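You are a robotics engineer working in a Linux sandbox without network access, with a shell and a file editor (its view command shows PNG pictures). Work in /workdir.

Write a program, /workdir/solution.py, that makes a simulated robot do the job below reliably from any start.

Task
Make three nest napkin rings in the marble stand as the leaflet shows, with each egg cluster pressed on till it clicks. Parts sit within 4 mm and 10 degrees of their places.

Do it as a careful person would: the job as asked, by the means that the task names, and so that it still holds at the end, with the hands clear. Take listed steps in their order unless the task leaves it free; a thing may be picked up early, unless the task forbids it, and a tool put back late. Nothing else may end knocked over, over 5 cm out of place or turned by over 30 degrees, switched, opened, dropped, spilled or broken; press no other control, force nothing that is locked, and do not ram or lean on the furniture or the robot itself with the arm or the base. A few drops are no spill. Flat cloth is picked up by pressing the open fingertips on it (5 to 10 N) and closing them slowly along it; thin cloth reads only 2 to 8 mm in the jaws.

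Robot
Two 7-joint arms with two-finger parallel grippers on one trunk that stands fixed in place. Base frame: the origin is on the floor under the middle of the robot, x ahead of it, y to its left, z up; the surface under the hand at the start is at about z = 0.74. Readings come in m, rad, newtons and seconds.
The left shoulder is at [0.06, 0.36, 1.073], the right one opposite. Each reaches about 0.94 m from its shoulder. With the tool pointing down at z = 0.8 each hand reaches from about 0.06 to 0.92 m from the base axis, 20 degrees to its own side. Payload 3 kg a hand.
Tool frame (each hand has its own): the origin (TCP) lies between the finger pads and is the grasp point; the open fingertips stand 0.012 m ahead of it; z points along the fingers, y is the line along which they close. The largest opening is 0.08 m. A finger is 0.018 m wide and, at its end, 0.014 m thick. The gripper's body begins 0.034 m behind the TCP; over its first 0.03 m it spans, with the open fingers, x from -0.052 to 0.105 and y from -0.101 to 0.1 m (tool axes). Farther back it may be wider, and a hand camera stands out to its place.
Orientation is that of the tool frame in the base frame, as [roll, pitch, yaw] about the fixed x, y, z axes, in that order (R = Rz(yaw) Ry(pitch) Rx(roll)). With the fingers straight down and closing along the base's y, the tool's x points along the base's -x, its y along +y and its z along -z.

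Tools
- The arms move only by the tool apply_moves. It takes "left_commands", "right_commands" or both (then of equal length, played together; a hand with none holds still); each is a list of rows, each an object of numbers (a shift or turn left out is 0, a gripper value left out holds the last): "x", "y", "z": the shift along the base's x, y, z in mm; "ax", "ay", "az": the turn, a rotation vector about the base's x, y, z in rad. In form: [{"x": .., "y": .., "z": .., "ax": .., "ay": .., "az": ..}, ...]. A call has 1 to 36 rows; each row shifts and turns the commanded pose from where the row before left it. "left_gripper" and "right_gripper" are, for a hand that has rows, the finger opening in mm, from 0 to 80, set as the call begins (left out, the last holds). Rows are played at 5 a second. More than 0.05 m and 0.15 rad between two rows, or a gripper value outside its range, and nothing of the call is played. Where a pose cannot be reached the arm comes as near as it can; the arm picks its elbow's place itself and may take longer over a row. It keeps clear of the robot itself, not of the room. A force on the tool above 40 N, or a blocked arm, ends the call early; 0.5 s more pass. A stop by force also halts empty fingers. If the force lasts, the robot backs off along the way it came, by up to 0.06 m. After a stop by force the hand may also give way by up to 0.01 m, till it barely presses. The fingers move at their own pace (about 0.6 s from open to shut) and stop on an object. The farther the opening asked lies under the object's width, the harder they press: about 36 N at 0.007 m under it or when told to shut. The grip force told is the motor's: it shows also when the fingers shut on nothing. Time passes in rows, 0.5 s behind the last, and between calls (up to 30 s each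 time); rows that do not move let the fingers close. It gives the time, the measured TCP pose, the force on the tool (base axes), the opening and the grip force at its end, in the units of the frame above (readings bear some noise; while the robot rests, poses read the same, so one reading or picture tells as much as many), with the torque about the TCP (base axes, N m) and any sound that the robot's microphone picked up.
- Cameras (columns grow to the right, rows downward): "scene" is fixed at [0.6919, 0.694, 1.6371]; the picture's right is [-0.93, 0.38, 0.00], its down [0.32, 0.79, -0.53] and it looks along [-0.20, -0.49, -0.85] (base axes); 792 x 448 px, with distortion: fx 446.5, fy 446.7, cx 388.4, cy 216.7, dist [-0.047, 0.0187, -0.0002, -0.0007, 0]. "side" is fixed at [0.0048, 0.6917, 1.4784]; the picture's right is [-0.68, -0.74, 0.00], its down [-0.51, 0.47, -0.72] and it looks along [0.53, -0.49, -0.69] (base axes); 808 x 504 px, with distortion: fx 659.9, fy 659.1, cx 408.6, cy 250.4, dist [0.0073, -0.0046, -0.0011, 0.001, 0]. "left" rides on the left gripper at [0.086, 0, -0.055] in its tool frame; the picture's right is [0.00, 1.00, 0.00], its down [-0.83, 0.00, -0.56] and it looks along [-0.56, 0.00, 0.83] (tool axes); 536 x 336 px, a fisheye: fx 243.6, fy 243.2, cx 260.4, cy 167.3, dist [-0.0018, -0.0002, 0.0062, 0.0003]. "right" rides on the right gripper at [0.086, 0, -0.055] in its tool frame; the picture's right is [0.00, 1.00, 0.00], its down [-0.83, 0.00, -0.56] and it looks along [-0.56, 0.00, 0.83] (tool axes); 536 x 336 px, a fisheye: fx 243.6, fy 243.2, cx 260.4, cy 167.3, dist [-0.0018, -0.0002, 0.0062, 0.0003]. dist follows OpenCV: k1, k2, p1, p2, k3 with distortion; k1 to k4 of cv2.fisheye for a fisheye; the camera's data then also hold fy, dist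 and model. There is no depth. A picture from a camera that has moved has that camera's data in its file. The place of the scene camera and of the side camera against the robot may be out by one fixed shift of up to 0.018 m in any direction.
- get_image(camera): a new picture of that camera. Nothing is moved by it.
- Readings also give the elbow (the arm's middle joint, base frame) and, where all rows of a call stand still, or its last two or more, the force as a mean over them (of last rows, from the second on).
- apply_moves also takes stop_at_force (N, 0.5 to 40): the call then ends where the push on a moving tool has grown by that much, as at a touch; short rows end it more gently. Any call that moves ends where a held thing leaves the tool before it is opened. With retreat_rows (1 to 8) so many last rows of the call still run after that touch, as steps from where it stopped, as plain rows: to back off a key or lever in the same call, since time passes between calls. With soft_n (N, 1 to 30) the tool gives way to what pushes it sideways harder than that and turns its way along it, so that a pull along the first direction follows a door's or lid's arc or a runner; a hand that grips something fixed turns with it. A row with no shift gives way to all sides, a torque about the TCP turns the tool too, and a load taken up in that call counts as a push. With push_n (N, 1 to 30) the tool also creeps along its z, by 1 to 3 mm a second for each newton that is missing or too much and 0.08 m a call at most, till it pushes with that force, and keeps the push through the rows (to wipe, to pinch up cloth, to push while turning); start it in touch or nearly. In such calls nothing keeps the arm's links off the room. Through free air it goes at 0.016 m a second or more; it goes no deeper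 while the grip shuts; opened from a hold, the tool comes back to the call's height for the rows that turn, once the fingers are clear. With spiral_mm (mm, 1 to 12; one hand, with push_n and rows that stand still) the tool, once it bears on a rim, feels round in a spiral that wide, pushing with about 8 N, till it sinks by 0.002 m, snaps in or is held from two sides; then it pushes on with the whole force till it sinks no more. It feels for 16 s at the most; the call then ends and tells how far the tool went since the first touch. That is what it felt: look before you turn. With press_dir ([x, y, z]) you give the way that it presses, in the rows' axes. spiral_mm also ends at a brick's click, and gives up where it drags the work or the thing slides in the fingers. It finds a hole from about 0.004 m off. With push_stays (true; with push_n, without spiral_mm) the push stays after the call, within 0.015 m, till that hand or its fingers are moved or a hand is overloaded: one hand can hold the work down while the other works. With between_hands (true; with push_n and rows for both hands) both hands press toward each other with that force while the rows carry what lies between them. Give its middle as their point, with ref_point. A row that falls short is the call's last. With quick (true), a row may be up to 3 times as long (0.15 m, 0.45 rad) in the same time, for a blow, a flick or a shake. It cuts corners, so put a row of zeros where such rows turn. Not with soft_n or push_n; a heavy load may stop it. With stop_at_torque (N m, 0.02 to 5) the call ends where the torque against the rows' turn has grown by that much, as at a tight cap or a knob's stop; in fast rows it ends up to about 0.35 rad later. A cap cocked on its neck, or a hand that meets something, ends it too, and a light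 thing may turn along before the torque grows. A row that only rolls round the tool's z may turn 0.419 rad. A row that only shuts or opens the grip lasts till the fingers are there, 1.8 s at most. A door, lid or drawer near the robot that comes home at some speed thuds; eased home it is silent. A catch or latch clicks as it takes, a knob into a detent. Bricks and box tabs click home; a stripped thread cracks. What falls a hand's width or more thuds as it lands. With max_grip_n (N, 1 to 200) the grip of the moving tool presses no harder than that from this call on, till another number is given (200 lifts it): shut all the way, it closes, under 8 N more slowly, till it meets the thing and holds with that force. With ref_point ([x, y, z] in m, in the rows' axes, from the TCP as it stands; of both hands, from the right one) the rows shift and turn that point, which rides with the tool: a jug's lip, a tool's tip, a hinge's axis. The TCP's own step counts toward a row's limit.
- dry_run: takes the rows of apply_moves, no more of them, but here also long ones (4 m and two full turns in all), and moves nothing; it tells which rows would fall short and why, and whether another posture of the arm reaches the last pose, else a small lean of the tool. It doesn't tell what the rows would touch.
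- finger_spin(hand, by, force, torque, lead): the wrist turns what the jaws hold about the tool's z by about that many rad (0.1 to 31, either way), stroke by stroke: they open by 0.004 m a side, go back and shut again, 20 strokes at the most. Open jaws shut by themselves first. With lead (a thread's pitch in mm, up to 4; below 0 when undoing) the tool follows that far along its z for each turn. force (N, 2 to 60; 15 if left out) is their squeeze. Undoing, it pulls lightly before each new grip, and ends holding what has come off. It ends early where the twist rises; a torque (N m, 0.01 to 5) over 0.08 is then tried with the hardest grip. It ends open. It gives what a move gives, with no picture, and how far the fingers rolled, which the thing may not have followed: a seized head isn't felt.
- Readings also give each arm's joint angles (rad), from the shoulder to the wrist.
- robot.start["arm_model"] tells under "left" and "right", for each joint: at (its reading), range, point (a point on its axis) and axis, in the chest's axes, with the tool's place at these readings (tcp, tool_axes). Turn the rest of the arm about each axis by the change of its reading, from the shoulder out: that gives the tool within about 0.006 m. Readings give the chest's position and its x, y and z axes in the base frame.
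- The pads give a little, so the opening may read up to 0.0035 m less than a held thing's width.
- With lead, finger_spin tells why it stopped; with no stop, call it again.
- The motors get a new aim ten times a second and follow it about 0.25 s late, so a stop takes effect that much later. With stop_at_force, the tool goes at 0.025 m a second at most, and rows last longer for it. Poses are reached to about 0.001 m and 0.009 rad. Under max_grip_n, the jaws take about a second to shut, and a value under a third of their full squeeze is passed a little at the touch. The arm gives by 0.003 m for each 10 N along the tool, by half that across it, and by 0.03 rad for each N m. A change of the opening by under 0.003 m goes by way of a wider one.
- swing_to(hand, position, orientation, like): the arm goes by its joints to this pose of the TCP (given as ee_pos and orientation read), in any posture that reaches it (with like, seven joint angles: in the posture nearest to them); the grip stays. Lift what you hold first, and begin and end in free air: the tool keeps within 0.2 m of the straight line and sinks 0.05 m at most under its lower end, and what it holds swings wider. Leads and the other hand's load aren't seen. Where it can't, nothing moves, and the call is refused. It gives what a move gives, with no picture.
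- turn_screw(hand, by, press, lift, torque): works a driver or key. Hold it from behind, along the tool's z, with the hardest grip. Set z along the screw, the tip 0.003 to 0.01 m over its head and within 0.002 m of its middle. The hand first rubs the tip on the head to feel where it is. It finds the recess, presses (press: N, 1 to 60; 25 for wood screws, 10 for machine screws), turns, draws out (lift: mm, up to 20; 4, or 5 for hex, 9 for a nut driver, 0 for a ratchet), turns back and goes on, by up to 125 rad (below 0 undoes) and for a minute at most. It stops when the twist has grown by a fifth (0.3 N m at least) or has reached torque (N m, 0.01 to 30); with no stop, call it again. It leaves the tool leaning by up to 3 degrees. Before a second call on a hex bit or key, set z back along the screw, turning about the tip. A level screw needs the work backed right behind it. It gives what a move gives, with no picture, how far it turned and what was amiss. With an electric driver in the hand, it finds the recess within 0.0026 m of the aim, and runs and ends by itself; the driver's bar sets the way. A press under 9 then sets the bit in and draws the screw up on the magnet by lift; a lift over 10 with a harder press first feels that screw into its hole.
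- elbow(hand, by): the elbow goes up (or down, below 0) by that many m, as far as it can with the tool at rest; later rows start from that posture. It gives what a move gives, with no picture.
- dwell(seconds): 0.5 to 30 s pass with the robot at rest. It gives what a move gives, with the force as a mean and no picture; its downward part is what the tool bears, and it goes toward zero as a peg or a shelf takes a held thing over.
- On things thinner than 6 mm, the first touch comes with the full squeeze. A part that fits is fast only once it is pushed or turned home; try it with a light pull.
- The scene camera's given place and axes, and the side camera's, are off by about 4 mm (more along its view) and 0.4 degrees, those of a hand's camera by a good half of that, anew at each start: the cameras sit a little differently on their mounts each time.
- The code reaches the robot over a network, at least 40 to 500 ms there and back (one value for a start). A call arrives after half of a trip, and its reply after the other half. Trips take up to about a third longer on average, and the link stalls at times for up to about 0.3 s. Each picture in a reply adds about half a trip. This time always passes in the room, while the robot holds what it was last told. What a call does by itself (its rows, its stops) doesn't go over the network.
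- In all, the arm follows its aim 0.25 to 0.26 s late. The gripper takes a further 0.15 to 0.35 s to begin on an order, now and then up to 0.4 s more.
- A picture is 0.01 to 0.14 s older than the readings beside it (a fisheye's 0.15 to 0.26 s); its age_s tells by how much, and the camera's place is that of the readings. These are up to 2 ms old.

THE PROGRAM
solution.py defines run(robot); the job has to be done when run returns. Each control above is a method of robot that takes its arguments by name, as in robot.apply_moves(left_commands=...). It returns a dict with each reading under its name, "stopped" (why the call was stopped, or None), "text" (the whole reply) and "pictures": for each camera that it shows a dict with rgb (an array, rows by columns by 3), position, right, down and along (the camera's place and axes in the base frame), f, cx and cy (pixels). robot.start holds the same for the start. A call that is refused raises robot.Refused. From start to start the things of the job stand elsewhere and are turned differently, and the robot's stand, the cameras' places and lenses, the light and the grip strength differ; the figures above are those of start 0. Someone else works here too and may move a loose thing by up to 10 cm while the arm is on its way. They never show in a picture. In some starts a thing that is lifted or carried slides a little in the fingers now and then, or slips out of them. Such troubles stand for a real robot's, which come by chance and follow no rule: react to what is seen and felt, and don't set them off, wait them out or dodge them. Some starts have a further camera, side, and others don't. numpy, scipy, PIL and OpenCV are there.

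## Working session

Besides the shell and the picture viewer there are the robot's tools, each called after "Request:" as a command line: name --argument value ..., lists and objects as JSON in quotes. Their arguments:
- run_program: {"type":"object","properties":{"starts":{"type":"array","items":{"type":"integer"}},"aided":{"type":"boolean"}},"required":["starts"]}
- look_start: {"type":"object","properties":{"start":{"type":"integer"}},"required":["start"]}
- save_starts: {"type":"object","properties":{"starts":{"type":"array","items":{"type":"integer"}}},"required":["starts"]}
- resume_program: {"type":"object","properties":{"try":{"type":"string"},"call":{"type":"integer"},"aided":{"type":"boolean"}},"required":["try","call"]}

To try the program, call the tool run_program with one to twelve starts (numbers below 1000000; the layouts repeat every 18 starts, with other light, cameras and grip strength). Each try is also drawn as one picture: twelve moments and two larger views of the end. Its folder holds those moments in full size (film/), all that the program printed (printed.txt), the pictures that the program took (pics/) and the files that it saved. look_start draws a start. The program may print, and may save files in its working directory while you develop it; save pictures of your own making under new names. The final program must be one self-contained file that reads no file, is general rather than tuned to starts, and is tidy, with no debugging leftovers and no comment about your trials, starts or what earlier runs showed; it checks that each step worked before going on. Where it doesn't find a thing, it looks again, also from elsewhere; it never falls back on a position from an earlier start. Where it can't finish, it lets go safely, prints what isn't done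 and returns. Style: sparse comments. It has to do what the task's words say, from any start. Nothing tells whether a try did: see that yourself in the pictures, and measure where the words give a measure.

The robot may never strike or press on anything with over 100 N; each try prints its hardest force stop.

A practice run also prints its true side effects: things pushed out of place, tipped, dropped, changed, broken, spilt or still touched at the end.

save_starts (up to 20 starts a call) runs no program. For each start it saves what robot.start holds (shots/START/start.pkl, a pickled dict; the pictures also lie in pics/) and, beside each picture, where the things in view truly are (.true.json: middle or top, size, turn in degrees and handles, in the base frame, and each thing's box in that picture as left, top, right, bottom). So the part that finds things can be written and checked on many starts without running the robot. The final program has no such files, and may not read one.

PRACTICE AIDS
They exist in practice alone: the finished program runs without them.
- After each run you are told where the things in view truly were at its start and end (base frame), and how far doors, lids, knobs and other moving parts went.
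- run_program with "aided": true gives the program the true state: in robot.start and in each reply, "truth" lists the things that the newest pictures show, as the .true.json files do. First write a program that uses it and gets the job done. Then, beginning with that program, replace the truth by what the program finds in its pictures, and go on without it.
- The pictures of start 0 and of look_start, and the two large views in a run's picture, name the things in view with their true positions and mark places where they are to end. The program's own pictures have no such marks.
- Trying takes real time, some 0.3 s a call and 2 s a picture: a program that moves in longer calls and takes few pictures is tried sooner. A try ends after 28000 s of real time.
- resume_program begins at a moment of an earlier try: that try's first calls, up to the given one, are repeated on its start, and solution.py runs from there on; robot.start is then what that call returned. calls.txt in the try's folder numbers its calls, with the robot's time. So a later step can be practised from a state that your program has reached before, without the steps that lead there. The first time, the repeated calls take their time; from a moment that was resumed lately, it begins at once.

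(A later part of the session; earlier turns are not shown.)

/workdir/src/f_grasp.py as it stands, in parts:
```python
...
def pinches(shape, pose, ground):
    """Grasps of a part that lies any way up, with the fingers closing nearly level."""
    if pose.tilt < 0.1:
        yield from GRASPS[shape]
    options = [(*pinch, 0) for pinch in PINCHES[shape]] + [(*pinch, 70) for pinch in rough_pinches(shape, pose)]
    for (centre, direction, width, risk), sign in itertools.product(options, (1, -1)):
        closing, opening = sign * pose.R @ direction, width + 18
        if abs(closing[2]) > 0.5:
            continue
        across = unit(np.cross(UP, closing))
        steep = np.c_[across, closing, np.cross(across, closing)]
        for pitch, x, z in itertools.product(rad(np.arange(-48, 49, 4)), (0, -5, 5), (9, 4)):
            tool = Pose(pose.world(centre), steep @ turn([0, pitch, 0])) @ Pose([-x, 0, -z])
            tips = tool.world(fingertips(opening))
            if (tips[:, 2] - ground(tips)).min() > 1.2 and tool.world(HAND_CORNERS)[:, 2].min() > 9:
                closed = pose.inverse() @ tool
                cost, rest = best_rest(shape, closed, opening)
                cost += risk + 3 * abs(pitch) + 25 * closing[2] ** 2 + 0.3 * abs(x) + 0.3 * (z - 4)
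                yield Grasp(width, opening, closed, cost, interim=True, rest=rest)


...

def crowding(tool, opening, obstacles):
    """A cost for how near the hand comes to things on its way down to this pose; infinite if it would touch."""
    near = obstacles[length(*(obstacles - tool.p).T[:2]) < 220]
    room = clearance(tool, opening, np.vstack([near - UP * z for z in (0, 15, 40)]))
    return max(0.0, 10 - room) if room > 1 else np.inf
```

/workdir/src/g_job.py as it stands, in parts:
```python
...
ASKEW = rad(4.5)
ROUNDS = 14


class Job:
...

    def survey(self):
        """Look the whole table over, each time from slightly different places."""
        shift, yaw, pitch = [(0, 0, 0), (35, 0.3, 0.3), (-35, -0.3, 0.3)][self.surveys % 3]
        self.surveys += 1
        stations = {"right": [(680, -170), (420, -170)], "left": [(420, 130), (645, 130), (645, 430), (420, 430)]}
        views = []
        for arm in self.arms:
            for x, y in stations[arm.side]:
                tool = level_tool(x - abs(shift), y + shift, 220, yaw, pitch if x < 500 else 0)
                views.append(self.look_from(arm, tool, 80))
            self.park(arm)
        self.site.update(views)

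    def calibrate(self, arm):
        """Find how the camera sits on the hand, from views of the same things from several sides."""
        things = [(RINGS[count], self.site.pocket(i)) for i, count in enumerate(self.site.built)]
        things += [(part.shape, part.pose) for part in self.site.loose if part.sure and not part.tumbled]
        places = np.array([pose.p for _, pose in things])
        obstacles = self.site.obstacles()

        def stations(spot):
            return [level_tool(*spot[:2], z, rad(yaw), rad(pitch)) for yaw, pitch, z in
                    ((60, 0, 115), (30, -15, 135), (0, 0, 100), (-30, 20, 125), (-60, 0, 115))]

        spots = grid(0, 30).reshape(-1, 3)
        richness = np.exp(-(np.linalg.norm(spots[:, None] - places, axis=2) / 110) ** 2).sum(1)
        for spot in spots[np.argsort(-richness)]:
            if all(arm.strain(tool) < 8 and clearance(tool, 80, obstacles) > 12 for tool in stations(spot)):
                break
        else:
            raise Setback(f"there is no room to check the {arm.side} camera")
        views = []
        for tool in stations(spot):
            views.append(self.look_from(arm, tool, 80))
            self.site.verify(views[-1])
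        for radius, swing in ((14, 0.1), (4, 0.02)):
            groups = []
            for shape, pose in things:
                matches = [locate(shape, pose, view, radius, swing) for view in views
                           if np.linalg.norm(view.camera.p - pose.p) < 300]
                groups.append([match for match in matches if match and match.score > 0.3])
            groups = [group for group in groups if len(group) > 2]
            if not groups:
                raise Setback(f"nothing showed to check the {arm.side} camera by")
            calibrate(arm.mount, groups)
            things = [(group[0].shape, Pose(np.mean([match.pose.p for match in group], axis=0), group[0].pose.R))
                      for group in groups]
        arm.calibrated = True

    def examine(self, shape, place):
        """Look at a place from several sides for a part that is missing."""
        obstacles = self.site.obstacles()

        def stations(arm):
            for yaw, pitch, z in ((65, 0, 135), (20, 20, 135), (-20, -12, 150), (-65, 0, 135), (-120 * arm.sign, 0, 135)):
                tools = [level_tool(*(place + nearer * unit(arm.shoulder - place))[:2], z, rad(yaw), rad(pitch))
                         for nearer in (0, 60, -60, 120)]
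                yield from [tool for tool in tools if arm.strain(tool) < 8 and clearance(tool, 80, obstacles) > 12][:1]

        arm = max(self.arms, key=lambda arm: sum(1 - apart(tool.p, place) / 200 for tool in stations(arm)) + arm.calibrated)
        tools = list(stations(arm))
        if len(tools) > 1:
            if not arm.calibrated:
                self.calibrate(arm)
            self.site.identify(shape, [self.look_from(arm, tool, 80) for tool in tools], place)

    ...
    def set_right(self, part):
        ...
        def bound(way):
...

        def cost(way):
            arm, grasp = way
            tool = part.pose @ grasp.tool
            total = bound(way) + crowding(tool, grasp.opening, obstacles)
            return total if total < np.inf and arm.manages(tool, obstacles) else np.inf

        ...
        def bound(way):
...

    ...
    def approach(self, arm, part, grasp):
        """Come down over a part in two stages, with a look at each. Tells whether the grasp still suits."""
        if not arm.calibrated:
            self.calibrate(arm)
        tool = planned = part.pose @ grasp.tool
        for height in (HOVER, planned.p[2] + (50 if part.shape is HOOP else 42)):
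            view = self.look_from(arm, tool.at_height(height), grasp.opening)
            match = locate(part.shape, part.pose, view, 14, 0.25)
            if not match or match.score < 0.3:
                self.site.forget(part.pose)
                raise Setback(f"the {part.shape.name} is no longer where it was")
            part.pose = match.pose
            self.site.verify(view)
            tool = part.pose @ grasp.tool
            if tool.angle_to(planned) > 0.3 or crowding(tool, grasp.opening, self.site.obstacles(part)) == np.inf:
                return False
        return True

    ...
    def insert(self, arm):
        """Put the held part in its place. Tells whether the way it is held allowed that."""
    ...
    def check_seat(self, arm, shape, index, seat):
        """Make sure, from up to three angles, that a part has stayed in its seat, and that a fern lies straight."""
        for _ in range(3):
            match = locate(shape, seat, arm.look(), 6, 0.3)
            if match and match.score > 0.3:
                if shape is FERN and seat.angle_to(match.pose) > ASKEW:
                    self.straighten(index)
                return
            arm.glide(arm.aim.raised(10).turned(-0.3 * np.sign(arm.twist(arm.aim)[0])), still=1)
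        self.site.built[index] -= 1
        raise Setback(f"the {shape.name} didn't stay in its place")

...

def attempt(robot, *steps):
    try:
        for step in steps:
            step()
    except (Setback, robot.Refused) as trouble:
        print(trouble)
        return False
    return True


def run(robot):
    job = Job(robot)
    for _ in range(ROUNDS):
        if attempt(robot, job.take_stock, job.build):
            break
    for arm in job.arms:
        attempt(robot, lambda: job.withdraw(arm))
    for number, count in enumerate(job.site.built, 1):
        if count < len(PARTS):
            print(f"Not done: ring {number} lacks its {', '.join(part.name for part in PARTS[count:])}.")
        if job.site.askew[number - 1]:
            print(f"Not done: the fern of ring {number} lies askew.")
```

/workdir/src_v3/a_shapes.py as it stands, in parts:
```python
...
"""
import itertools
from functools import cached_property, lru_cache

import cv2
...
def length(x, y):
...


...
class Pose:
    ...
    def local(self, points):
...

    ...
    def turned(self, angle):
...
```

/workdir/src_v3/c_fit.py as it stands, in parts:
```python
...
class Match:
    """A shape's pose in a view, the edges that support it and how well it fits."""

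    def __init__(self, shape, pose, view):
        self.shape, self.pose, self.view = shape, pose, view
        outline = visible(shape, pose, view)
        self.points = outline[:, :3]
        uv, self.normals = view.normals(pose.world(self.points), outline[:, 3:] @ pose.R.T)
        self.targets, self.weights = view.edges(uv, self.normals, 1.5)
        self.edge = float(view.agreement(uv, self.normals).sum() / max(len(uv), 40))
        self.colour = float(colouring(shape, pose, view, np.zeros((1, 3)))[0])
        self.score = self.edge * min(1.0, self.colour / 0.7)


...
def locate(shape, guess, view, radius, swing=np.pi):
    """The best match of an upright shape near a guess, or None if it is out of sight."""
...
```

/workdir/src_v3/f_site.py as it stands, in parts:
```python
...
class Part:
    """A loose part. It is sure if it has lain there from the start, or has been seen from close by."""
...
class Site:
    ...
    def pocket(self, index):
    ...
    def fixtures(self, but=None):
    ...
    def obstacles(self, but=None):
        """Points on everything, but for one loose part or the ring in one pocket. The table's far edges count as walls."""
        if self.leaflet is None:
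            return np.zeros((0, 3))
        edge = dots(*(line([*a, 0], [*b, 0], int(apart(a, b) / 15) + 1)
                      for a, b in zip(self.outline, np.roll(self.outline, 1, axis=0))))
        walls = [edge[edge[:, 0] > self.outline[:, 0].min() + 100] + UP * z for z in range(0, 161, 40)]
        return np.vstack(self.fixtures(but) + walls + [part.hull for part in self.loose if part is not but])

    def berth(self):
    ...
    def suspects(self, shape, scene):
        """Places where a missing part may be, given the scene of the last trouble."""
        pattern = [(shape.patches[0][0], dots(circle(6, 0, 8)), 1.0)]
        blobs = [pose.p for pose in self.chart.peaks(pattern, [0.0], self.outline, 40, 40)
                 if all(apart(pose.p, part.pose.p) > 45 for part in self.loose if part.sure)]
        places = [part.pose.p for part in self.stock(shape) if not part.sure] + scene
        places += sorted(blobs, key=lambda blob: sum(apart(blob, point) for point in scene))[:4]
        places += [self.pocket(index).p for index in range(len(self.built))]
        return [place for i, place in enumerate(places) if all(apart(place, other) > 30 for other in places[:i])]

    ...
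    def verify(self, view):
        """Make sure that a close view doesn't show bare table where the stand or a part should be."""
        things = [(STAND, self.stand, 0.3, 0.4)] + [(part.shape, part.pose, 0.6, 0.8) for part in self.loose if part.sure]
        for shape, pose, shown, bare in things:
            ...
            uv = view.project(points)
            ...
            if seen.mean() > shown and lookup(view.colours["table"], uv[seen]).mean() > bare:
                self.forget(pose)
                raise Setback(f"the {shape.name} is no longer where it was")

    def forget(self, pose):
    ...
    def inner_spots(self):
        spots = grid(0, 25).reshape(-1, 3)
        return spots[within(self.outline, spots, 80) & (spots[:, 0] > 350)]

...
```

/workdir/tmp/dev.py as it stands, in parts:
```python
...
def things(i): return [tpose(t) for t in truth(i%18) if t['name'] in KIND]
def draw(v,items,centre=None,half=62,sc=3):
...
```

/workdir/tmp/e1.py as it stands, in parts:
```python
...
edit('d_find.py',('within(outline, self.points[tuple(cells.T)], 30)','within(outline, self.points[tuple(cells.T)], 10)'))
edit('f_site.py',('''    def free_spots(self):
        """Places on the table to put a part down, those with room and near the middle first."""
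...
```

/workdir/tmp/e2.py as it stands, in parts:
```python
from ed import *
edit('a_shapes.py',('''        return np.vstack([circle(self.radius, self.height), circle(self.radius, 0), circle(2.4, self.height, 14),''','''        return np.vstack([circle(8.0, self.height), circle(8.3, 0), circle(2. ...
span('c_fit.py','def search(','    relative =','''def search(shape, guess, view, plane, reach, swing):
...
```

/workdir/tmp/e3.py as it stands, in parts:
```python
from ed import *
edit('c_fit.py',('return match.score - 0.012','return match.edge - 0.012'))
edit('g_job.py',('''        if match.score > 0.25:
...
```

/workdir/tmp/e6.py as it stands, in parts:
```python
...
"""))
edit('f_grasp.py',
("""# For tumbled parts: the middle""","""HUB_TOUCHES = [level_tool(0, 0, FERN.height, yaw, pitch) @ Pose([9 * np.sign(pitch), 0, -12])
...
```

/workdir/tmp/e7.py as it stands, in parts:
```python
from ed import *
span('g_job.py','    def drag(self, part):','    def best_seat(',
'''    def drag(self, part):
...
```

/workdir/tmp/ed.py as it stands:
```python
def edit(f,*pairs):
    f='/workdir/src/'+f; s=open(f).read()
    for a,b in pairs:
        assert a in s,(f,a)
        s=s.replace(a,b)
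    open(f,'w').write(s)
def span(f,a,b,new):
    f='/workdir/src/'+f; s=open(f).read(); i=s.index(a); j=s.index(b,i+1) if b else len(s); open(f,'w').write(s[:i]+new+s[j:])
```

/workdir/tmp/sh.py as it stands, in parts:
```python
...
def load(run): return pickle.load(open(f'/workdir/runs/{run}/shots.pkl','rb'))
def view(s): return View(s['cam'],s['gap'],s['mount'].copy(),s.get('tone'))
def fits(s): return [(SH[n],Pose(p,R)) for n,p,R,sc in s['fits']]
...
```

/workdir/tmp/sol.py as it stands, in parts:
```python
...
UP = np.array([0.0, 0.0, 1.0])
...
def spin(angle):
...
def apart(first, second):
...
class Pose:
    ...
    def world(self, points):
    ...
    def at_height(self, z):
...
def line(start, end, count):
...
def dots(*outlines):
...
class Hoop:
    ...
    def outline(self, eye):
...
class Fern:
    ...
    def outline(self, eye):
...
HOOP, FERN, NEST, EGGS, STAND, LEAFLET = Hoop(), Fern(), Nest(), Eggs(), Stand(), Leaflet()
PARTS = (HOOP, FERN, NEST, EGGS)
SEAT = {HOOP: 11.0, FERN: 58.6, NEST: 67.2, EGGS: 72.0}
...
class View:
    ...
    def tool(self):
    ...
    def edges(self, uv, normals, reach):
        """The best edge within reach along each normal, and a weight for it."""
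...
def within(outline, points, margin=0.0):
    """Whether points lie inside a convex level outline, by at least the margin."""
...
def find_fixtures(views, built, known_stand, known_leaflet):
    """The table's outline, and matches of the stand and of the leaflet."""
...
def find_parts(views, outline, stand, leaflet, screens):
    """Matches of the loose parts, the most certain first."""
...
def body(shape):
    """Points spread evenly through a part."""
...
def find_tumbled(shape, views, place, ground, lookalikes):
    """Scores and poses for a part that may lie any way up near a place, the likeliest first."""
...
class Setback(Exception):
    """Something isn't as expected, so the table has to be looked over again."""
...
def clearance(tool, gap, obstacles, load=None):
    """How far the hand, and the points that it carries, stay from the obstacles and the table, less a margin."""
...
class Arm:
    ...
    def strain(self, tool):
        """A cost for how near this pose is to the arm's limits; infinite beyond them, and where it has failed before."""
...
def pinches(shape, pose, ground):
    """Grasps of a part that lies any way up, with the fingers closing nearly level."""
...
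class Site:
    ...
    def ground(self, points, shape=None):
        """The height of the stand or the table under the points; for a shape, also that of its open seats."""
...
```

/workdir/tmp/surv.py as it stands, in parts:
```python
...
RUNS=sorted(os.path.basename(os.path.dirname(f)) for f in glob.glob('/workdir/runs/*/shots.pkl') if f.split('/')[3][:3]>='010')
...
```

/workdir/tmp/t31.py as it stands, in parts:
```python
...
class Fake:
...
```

View /workdir/tmp/a.png

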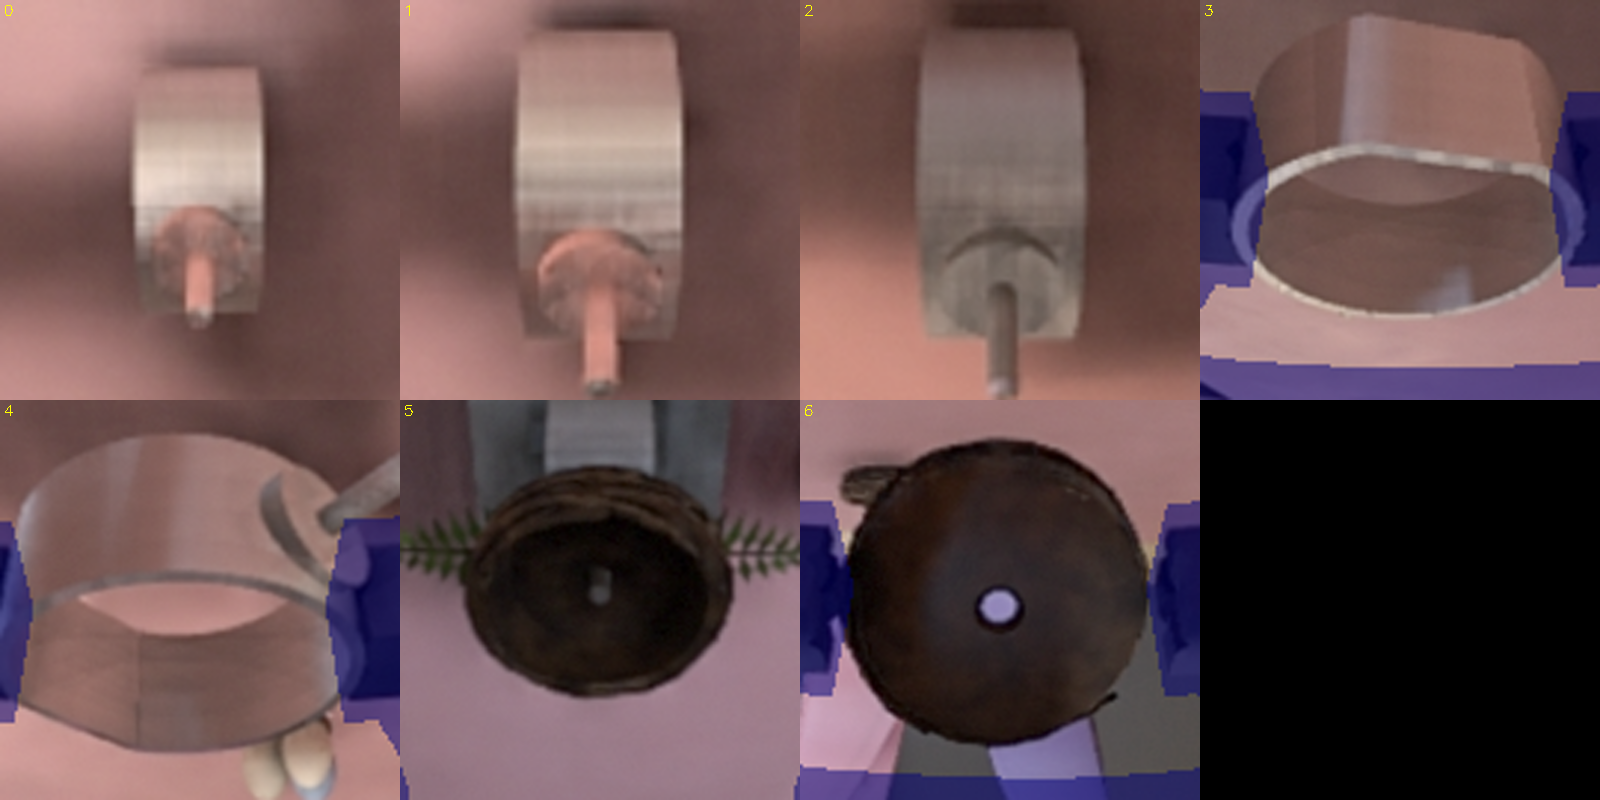

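```bash
cd /workdir && cat > tmp/e8.py <<'E'
from ed import *
edit('c_fit.py',
('''    """A shape's pose in a view, the edges that support it and how well it fits."""
''','''    """A shape's pose in a view, the edges that support it and how well it fits.

    Steel mirrors the room and twigs look black in the shade, so a wrong colour costs only so much.
    """
'''),
("self.score = self.edge * min(1.0, self.colour / 0.7)","self.score = max(self.edge * min(1.0, self.colour / 0.7), self.edge - 0.2)"))
edit('f_site.py',
('''        """Points on everything, but for one loose part or the ring in one pocket. The table's far edges count as walls."""
        if self.leaflet is None:
            return np.zeros((0, 3))
        edge = dots(*(line([*a, 0], [*b, 0], int(apart(a, b) / 15) + 1)
                      for a, b in zip(self.outline, np.roll(self.outline, 1, axis=0))))
        walls = [edge[edge[:, 0] > self.outline[:, 0].min() + 100] + UP * z for z in range(0, 161, 40)]
        return np.vstack(self.fixtures(but) + walls + [part.hull for part in self.loose if part is not but])
''','''        """Points on everything, but for one loose part or the ring in one pocket. Walls stand at the table's far and left edges."""
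        if self.leaflet is None:
            return np.zeros((0, 3))
        x, y = self.outline.max(0) - 8
        walls = [dots(line([0, y, z], [x, y, z], 42), line([x, y, z], [x, -600, z], 56)) for z in range(10, 411, 50)]
        return np.vstack(self.fixtures(but) + walls + [part.hull for part in self.loose if part is not but])

    def off_walls(self, points):
        """Whether a hand can turn freely over these points."""
        return (points[..., :2] < self.outline.max(0) - 150).all(-1)
'''),
("return spots[within(self.outline, spots, 80) & (spots[:, 0] > 350)]","return spots[within(self.outline, spots, 80) & self.off_walls(spots) & (spots[:, 0] > 350)]"),
("""        places += [self.pocket(index).p for index in range(len(self.built))]
""","""        hidden = self.stand.world([(x, y, 0) for y in (0, -70, 70) for x in STAND.pockets])
        places += sorted(hidden, key=lambda place: sum(apart(place, point) for point in scene))
"""),
("""                self.forget(pose)
                raise Setback(f"the {shape.name} is no longer where it was")
""","""                self.find_again(shape, pose, view)

    def find_again(self, shape, pose, view):
        \"\"\"The exact pose of a thing that is known roughly.\"\"\"
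        match = locate(shape, pose, view, 14, 0.25)
        if not match or match.score < 0.3:
            self.forget(pose)
            raise Setback(f"the {shape.name} is no longer where it was")
        return match.pose
"""))
edit('g_job.py',
("""            match = locate(part.shape, part.pose, view, 14, 0.25)
            if not match or match.score < 0.3:
                self.site.forget(part.pose)
                raise Setback(f"the {part.shape.name} is no longer where it was")
            part.pose = match.pose
""","""            part.pose = self.site.find_again(part.shape, part.pose, view)
"""),
("""    def survey(self):""","""    def suits(self, arm, tool):
        \"\"\"Whether a pose is an easy one to look from.\"\"\"
        return arm.strain(tool) < 8 and self.site.off_walls(tool.p) and clearance(tool, 80, self.site.obstacles()) > 12

    def survey(self):"""),
("""        places = np.array([pose.p for _, pose in things])
        obstacles = self.site.obstacles()
""","""        places = np.array([pose.p for _, pose in things])
"""),
("if all(arm.strain(tool) < 8 and clearance(tool, 80, obstacles) > 12 for tool in stations(spot)):","if all(self.suits(arm, tool) for tool in stations(spot)):"),
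('''is missing."""
        obstacles = self.site.obstacles()

''','''is missing."""
'''),
("[tool for tool in tools if arm.strain(tool) < 8 and clearance(tool, 80, obstacles) > 12][:1]","[tool for tool in tools if self.suits(arm, tool)][:1]"),
)
E
cd tmp && python e8.py && cat > t36.py <<'E'
# check_seat false positives: look for the NEXT part at its seat in the picture taken after a placement
from sh import *
from multiprocessing import Pool
import os
def one(run):
    out=[]
    for s in load(run):
        if s['load'] or len(s['fits'])!=1: continue
        shape,pose=fits(s)[0]
        if shape in (HOOP,FERN) and abs(pose.p[2]-SEAT[shape])<1:
            nxt=PARTS[PARTS.index(shape)+1]; m=locate(nxt,pose.at_height(SEAT[nxt]),view(s),6,0.3)
            if m: out.append((nxt.name,m.score,m.edge))
    return out
R=sum(Pool(2).map(one,[os.path.basename(d) for d in sorted(glob.glob('/workdir/runs/02[07]_*'))]),[])
for n in ('fern','nest'):
    a=np.array([r[1:] for r in R if r[0]==n]); print(n,len(a),np.sort(a[:,0])[-4:],np.sort(a[:,1])[-4:])
E
python t36.py; ls t1*.py t2*.py; head -30 t14.py t15.py t16.py 2>/dev/null | cut -c1-200
```

```text
fern 80 [0.2  0.21 0.22 0.3 ] [0.4  0.41 0.42 0.5 ]
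nest 60 [0.01 0.01 0.01 0.01] [0.08 0.08 0.09 0.11]
t1.py
t10.py
t11.py
t12.py
t13.py
t14.py
t15.py
t16.py
t17.py
t18.py
t19.py
t2.py
t20.py
t21.py
t22.py
==> t14.py <==
import stray
from stray import *
def one(i):
    run,S,d=D[i]; shape=SH[d['shape']]; V=[view(s) for s in S[d['first']:d['last']]]; c=centre(d['truth']); stand=Pose(*d['stand'])
    known=[(STAND,stand)]+[(p,(stand@Pose([x,0,SEAT[p]]))) for x,n in zip(STAND.pockets,d['built']) for p in PARTS[:n]]
    for t in S[d['first']]['truth']:
        if t['name'] in KIND and KIND[t['name']] is not STAND and np.linalg.norm(centre(t)-c)>8 and (t['foot_top_z'][0]<0.745): known.append(tpose(t))
    rng=np.random.default_rng(i); r=find(shape,V,c+rng.normal(size=3)*12,stand,d['built'],known); out=[]
    for s,m,p in r:
        ms=[Match(shape,p,v) for v in V]
        out.append(dict(s=s,m=m,p=p.p,R=p.R,n=[len(x.points) for x in ms],e=[x.edge for x in ms],c=[x.colour for x in ms],err=np.linalg.norm(p.world(C0[shape])-c),tilt=np.degrees(p.tilt)))
    return out
if __name__=='__main__':
    R=Pool(2).map(one,range(len(D)),1); pickle.dump(R,open('cands.pkl','wb'))
    for i,r in enumerate(R):
        d=D[i][2]; tt=d['truth']['tilt']; good=[x for x in r if x['err']<6 and (abs(x['tilt']-tt)<15 or d['shape']=='fern')]
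        if not good or good[0] is not r[0]:
            f=lambda x:f"s{x['s']:.2f} m{x['m']:.2f} n{np.mean(x['n']):.0f} err{x['err']:.0f} t{x['tilt']:.0f}"
            print(i,d['tag'],'best',f(r[0]),'| good',f(good[0]) if good else None)

==> t15.py <==
from stray import *
R=pickle.load(open('cands.pkl','rb'))
for al in (0.3,0.5,0.7,1):
    bad=[];marg=[]
    for i,r in enumerate(R):
        d=D[i][2]; tt=d['truth']['tilt']
        mer=lambda x:np.mean(np.array(x['e'])*np.minimum(1,np.array(x['c'])/0.7)*np.maximum(x['n'],40)**al)
        ok=lambda x:x['err']<6 and (abs(x['tilt']-tt)<22 or d['shape']=='fern')
        g=max([mer(x) for x in r if ok(x)]+[0]); b=max([mer(x) for x in r if not ok(x)]+[1e-3])
        marg.append((round(g/b,2),i,d['tag'][0],tt))
    print(al,sorted(marg)[:8])
print([ (i,d['tag']) for i,(_,_,d) in enumerate(D) if d['shape']=='nest'])

==> t16.py <==
from surv import *
from multiprocessing import Pool
def one(run):
    S,ks=surveys(run); out=[]
    for k in ks[:1]+ks[1:][-1:]:
        V=[view(s) for s in S[k-5:k+1]]; TT=truth_of(S,k); T=[tpose(t) for t in TT]
        site=Site(); site.stand=[p for s,p in T if s is STAND][0]; site.stand=site.stand.turned(wrap(site.stand.yaw-rad(-60),np.pi)+rad(-60)-site.stand.yaw)
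        lf=[p for s,p in T if s is LEAFLET]
        if not lf: continue
        site.leaflet=lf[0]
        site.built=[sum(any(KIND[t['name']] is sh and abs(t['centre'][2]-z)<0.004 and apart(np.array(t['centre'])*1000,(site.stand@Pose([x,0,0])).p)<8 for t in TT) for sh,z in zip(PARTS,(.784,.803,.81
        loose=find_parts(V,Chart(V,0).table_outline(),site.stand,site.leaflet,site.fixtures())
        used=set()
        for t,(sh,p) in zip(TT,T):
            if sh in PARTS and t['foot_top_z'][0]<0.745:
                ms=[m for m in loose if m.shape is sh and apart(m.pose.p,p.p)<(12 if t['tilt']<8 else 35)]; used|={id(m) for m in ms}
                out.append((sh.name,'up' if t['tilt']<8 else 'down',round(ms[0].score,2) if ms else 0,run,k,k==ks[0],t['tilt']))
        out+=[(m.shape.name,'false',round(m.score,2),run,k,k==ks[0],0) for m in loose if id(m) not in used]
    return out
if __name__=='__main__':
    R=[x for o in Pool(2).imap(one,RUNS) for x in o]; pickle.dump(R,open('svs.pkl','wb'))
    for s in PARTS:
        for kind in ('up','down','false'):
            a=np.sort([x[2] for x in R if x[0]==s.name and x[1]==kind]); print(s.name,kind,len(a),a[:14] if kind=='up' else a[-14:],np.percentile(a,[10,25,50]) if kind=='up' else '')
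```

```bash
cd /workdir && cat > tmp/e9.py <<'E'
from ed import *
edit('c_fit.py',
('''    """A shape's pose in a view, the edges that support it and how well it fits.

    Steel mirrors the room and twigs look black in the shade, so a wrong colour costs only so much.
    """
''','''    """A shape's pose in a view, the edges that support it and how well it fits."""
'''),
("self.score = max(self.edge * min(1.0, self.colour / 0.7), self.edge - 0.2)",
"""self.score = self.edge * min(1.0, self.colour / 0.7)
        if shape in (HOOP, NEST):  # Steel mirrors the room, and twigs look black in the shade.
            self.score = max(self.score, self.edge - 0.2)"""))
E
cd tmp && python e9.py && cat > t37.py <<'E'
from t16 import *
import t16
runs=[r for r in RUNS if r[:3] in ('020','021','027')]
R=[x for o in Pool(2).imap(one,runs) for x in o]
for s in PARTS:
    for kind in ('up','false'):
        a=sorted((x[2],x[3][:3]+'_'+x[3][-2:],x[4]) for x in R if x[0]==s.name and x[1]==kind); print(s.name,kind,len(a),a[:7] if kind=='up' else a[-7:])
E
time python t37.py
```

```text
hoop up 84 [(0.36, '027_71', 5), (0.37, '020_53', 5), (0.42, '020_52', 5), (0.42, '027_70', 5), (0.44, '020_53', 5), (0.45, '020_43', 5), (0.46, '020_48', 5)]
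hoop false 4 [(0.27, '027_60', 402), (0.29, '021_58', 152), (0.29, '027_69', 144), (0.48, '027_67', 97)]
fern up 94 [(0.51, '021_55', 5), (0.53, '020_53', 41), (0.53, '021_61', 5), (0.54, '020_43', 5), (0.54, '020_48', 5), (0.54, '027_68', 5), (0.56, '020_49', 5)]
fern false 10 [(0.29, '021_61', 5), (0.29, '027_67', 5), (0.3, '027_69', 5), (0.32, '021_55', 62), (0.33, '020_49', 5), (0.33, '021_56', 5), (0.35, '020_49', 30)]
nest up 123 [(0, '027_68', 5), (0.53, '027_69', 5), (0.54, '020_44', 5), (0.54, '020_50', 5), (0.54, '021_59', 5), (0.55, '020_47', 5), (0.55, '020_51', 5)]
nest false 1 [(0.59, '027_68', 5)]
egg cluster up 137 [(0.42, '021_57', 100), (0.43, '020_53', 41), (0.43, '021_57', 100), (0.45, '020_44', 5), (0.46, '020_51', 38), (0.46, '021_55', 5), (0.46, '021_56', 5)]
egg cluster false 0 []
real	3m28.621s
user	6m28.674s
sys	0m9.764s
```

```bash
cd /workdir/tmp && cat > t38.py <<'E'
from surv import *
run='027_start67'; S=load(run); k=97; V=[view(s) for s in S[k-5:k+1]]
site=Site(); site.built=[3,3,2]; site.stand=[p for s,p in things(67) if s is STAND][0]; 
o,st,lf=find_fixtures(V,[2,2,2],None,None)
for m in find_parts(V,o,st[0].pose,lf[0].pose,[]):
    if m.shape is HOOP: print(m.pose.p,m.score,m.edge,m.colour,len(m.points)); cv2.imwrite('a.png',draw(m.view,[(HOOP,m.pose)],half=60,sc=3))
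# 027_70 hoop
S=load('027_start70'); V=[view(s) for s in S[23:28]]
site=Site(); site.stand=Pose([498,130,0]); site.built=[1,0,0]
r=find_tumbled(HOOP,V,np.array([586.3,397.8,0]),lambda p:site.ground(p,HOOP),[])
print([(round(s,2),p.p.round(),round(np.degrees(p.tilt))) for s,p in r[:5]])
print([round(locate(HOOP,Pose([586,398,0],spin(0.7)),v,14).score,2) for v in V])
E
python t38.py; cp strayposes.pkl strayposes_old.pkl; time python t17.py > t17.out; awk '{print}' t17.out | sort -n | cut -c1-130 | awk -F'|' '{split($2,a," "); if (a[1]<0.5 || a[3]>5 || $0 ~ /FALSE/) print}'; wc -l t17.out
```

```text
[(np.float64(0.41), array([586., 398.,  -1.]), 0), (np.float64(0.41), array([586., 398.,  -1.]), 0), (np.float64(0.39), array([602., 412.,  24.]), 98), (np.float64(0.39), array([570., 384.,  23.]), 95), (np.float64(0.39), array([570., 384.,  24.]), 97)]
[0.37, 0.5, 0.42, 0.45, 0.32]
Still running in the background as job /tmp/bash_jobs.1000/96b5cef6539d (pid 8453).
```

```bash
cat /tmp/bash_jobs.1000/96b5cef6539d/stdout /tmp/bash_jobs.1000/96b5cef6539d/stderr | tail -30
```

```text
[(np.float64(0.41), array([586., 398.,  -1.]), 0), (np.float64(0.41), array([586., 398.,  -1.]), 0), (np.float64(0.39), array([602., 412.,  24.]), 98), (np.float64(0.39), array([570., 384.,  23.]), 95), (np.float64(0.39), array([570., 384.,  24.]), 97)]
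[0.37, 0.5, 0.42, 0.45, 0.32]
4 n:d38,h90,t180,y-105,z0 | 0.45 err 5 t163  9s no hoop 0.25
6 e:d5,h78,t0,y12,z39 | 0.66 err 43 t2  9s no hoop 0.28
11 e:d21,h36,t11,y-22,z21 | 0.50 err 2 t16  7s FALSE? nest [np.float64(0.53)] near [('fern sprig', 26), ('twig nest', 2), ('fern s
35 n:d5,h98,t180,y-70,z0 | 0.45 err 4 t169  7s no fern 0.00
37 h:d48,h36,t90,y38,z11 | 0.65 err 1 t93  23s FALSE? nest [np.float64(0.41)] near [('steel hoop', 11)]
43 h:d52,h36,t74,y-52,z20 | 0.56 err 1 t73  23s FALSE? nest [np.float64(0.43)] near [('steel hoop', 8)]
51 t17.out

real	10m55.447s
user	20m27.861s
sys	0m37.592s
```

```bash
cd /workdir && cat > tmp/e10.py <<'E'
from ed import *
edit('c_fit.py',
("""        if shape in (HOOP, NEST):  # Steel mirrors the room, and twigs look black in the shade.
            self.score = max(self.score, self.edge - 0.2)
""","""        if shape is HOOP:  # Steel can take on the table's colour.
            self.score = max(self.score, self.edge - 0.2)

    @property
    def good(self):
        \"\"\"Whether a close view shows the thing. In the hand's shade a nest has edges but no colour.\"\"\"
        return self.score > 0.3 or self.shape is NEST and self.edge > 0.35
"""))
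edit('f_site.py',("if not match or match.score < 0.3:","if not (match and match.good):"))
edit('g_job.py',("if match and match.score > 0.3:","if match and match.good:"),("if match and match.score > 0.3])","if match and match.good])"))
span('g_job.py','def attempt(robot','    for arm in job.arms:\n        attempt',
'''def attempt(robot, *steps):
    """Take the steps; gives what went wrong, if anything did."""
    try:
        for step in steps:
            step()
    except (Setback, robot.Refused) as trouble:
        print(trouble)
        return str(trouble)


def run(robot):
    job, troubles = Job(robot), Counter()
    while sum(troubles.values()) < ROUNDS and max(troubles.values(), default=0) < REPEATS:
        trouble = attempt(robot, job.take_stock, job.build)
        if not trouble:
            break
        troubles[trouble, sum(job.site.built)] += 1
''')
edit('g_job.py',("ROUNDS = 14\n","ROUNDS, REPEATS = 20, 6\n"))
edit('a_shapes.py',("import itertools\n","import itertools\nfrom collections import Counter\n"))
E
cd tmp && python e10.py && cd .. && ./build.sh && grep -A3 TUMBLED runs/027_start56/log.txt | head -12; grep -m3 "site stand" runs/027_start56/log.txt; cat > tmp/t39.py <<'E'
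from t31 import *
job=Job(Fake()); site=job.site; T=things(56)
site.stand=[p for s,p in T if s is STAND][0].turned(np.pi); site.leaflet=Pose([815,200,0]); site.outline=np.array([[250,-400],[1050,-400],[1050,796],[250,796.]])
site.built=[2,2,1]; site.loose=[Part(s,p) for s,p in T if s in PARTS[2:]]
for a in job.arms: a.calibrated=True
S=load('027_start56'); s=[s for s in S if s['fits'] and s['fits'][0][0]=='fern'][-1]; pose=fits(s)[0][1]
print(site.stand.local(pose.p),np.degrees(pose.yaw-site.stand.yaw),np.degrees(pose.tilt))
part=Part(FERN,pose); site.loose.insert(0,part)
ob=np.vstack([site.obstacles(),pose.world(body(FERN))]); R=[]
for g in pinches(FERN,pose,site.ground):
    t=pose@g.tool; near=ob[length(*(ob-t.p).T[:2])<220]
    room=clearance(t,g.opening,np.vstack([near-UP*z for z in (0,15,40)]))
    R.append((round(room,1),round(g.cost),g.width,round(180-np.degrees(t.tilt)),g.closed.p.round(),min(a.strain(t) for a in job.arms)))
print(*sorted(R,key=lambda r:-r[0])[:12],sep='\n')
E
cd tmp; python t39.py
```

```text
1906 solution.py
[205 420s] TUMBLED fern [598.1 150.8   0. ] 
      0.60 [583.7 173.8  23.8] yaw 97.6 tilt 14.3 
      0.59 [582.7 173.3  23.5] yaw 104.1 tilt 0.4 
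      0.58 [582.4 171.5  24. ] yaw -72.4 tilt 13.6
--
[242 514s] TUMBLED fern [583.7 173.8  23.8] 
      0.59 [582.6 173.5  23.5] yaw 104.8 tilt 0.6 
      0.59 [583.6 174.3  24.1] yaw 100.1 tilt 14.1 
      0.57 [583.9 173.   24. ] yaw -81.4 tilt 13.7
--
[280 612s] TUMBLED fern [582.6 173.5  23.5] 
      0.63 [582.6 173.6  23.4] yaw 104.8 tilt 0.7 
[16 29s] site stand [577.7 223.3   0. ] yaw -75.7 tilt 0.0 leaflet [798.5 234.9   0. ] yaw -0.2 tilt 0.0 
[191 388s] site stand [577.8 222.7   0. ] yaw -75.6 tilt 0.0 leaflet [801.9 234.6   0. ] yaw 0.0 tilt 0.0 
[230 485s] site stand [577.4 221.8   0. ] yaw -75.7 tilt 0.0 leaflet [801.2 232.6   0. ] yaw -0.0 tilt 0.0 
[49.21 -7.45 23.21] 180.55077952267118 0.8188854829068926
(np.float64(-0.3), 11, 22, 44, array([ 0., 38.,  8.]), np.float64(1.1643833994480028))
(np.float64(-0.5), 12, 22, 48, array([ 0., 38.,  7.]), np.float64(1.161532865789437))
(np.float64(-1.5), 19, 17, 11, array([-0., -1., 15.]), np.float64(1.1150972497480864))
(np.float64(-1.5), 19, 17, 11, array([-0., -1., 15.]), np.float64(0.12623284820675704))
(np.float64(-1.5), 15, 17, 1, array([ 0.,  0., 14.]), np.float64(0.35264268706819174))
(np.float64(-1.5), 15, 17, 1, array([ 0.,  0., 14.]), np.float64(0.10273653692263346))
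(np.float64(-1.5), 2, 22, 4, array([-0., 29., 14.]), np.float64(0.7253394559655737))
(np.float64(-1.5), 4, 22, 4, array([ 0., 34., 14.]), np.float64(0.7293269499268707))
(np.float64(-1.5), 4, 22, 4, array([-0., 24., 14.]), np.float64(0.7214090501360988))
(np.float64(-1.5), 2, 22, 1, array([-0., 28., 14.]), np.float64(0.7258110785823002))
(np.float64(-1.5), 3, 22, 1, array([ 0., 33., 14.]), np.float64(0.7298094944862821))
(np.float64(-1.5), 4, 22, 4, array([ 0., 32., 14.]), np.float64(0.7302725954887049))
```

```bash
cd /workdir && cat > tmp/e11.py <<'E'
from ed import *
edit('f_grasp.py',("(0, -5, 5), (9, 4)):","(0, -5, 5), (11, 9, 4)):"),
("def crowding(tool, opening, obstacles):","def crowding(tool, opening, obstacles, least=1.0):"),
("return max(0.0, 10 - room) if room > 1 else np.inf","return max(0.0, 10 - room) + 60 * (room < 1) if room > least else np.inf"))
edit('g_job.py',("total = bound(way) + crowding(tool, grasp.opening, obstacles)\n","total = bound(way) + crowding(tool, grasp.opening, obstacles, least=-1.0)\n"))
E
cd tmp && python e11.py && python t39.py | head -5; cd ..; ./build.sh && cat tmp/inject_tail.py >> solution.py
```

```text
[49.21 -7.45 23.21] 180.55077952267118 0.8188854829068926
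(np.float64(-0.3), 11, 22, 44, array([-0., 39., 10.]), np.float64(1.1622646723612897))
(np.float64(-0.3), 11, 22, 44, array([ 0., 38.,  8.]), np.float64(1.1643833994480028))
(np.float64(-0.5), 12, 22, 48, array([ 0., 39.,  9.]), np.float64(1.1592620322512357))
(np.float64(-0.5), 12, 22, 48, array([ 0., 38.,  7.]), np.float64(1.161532865789437))
1906 solution.py
```

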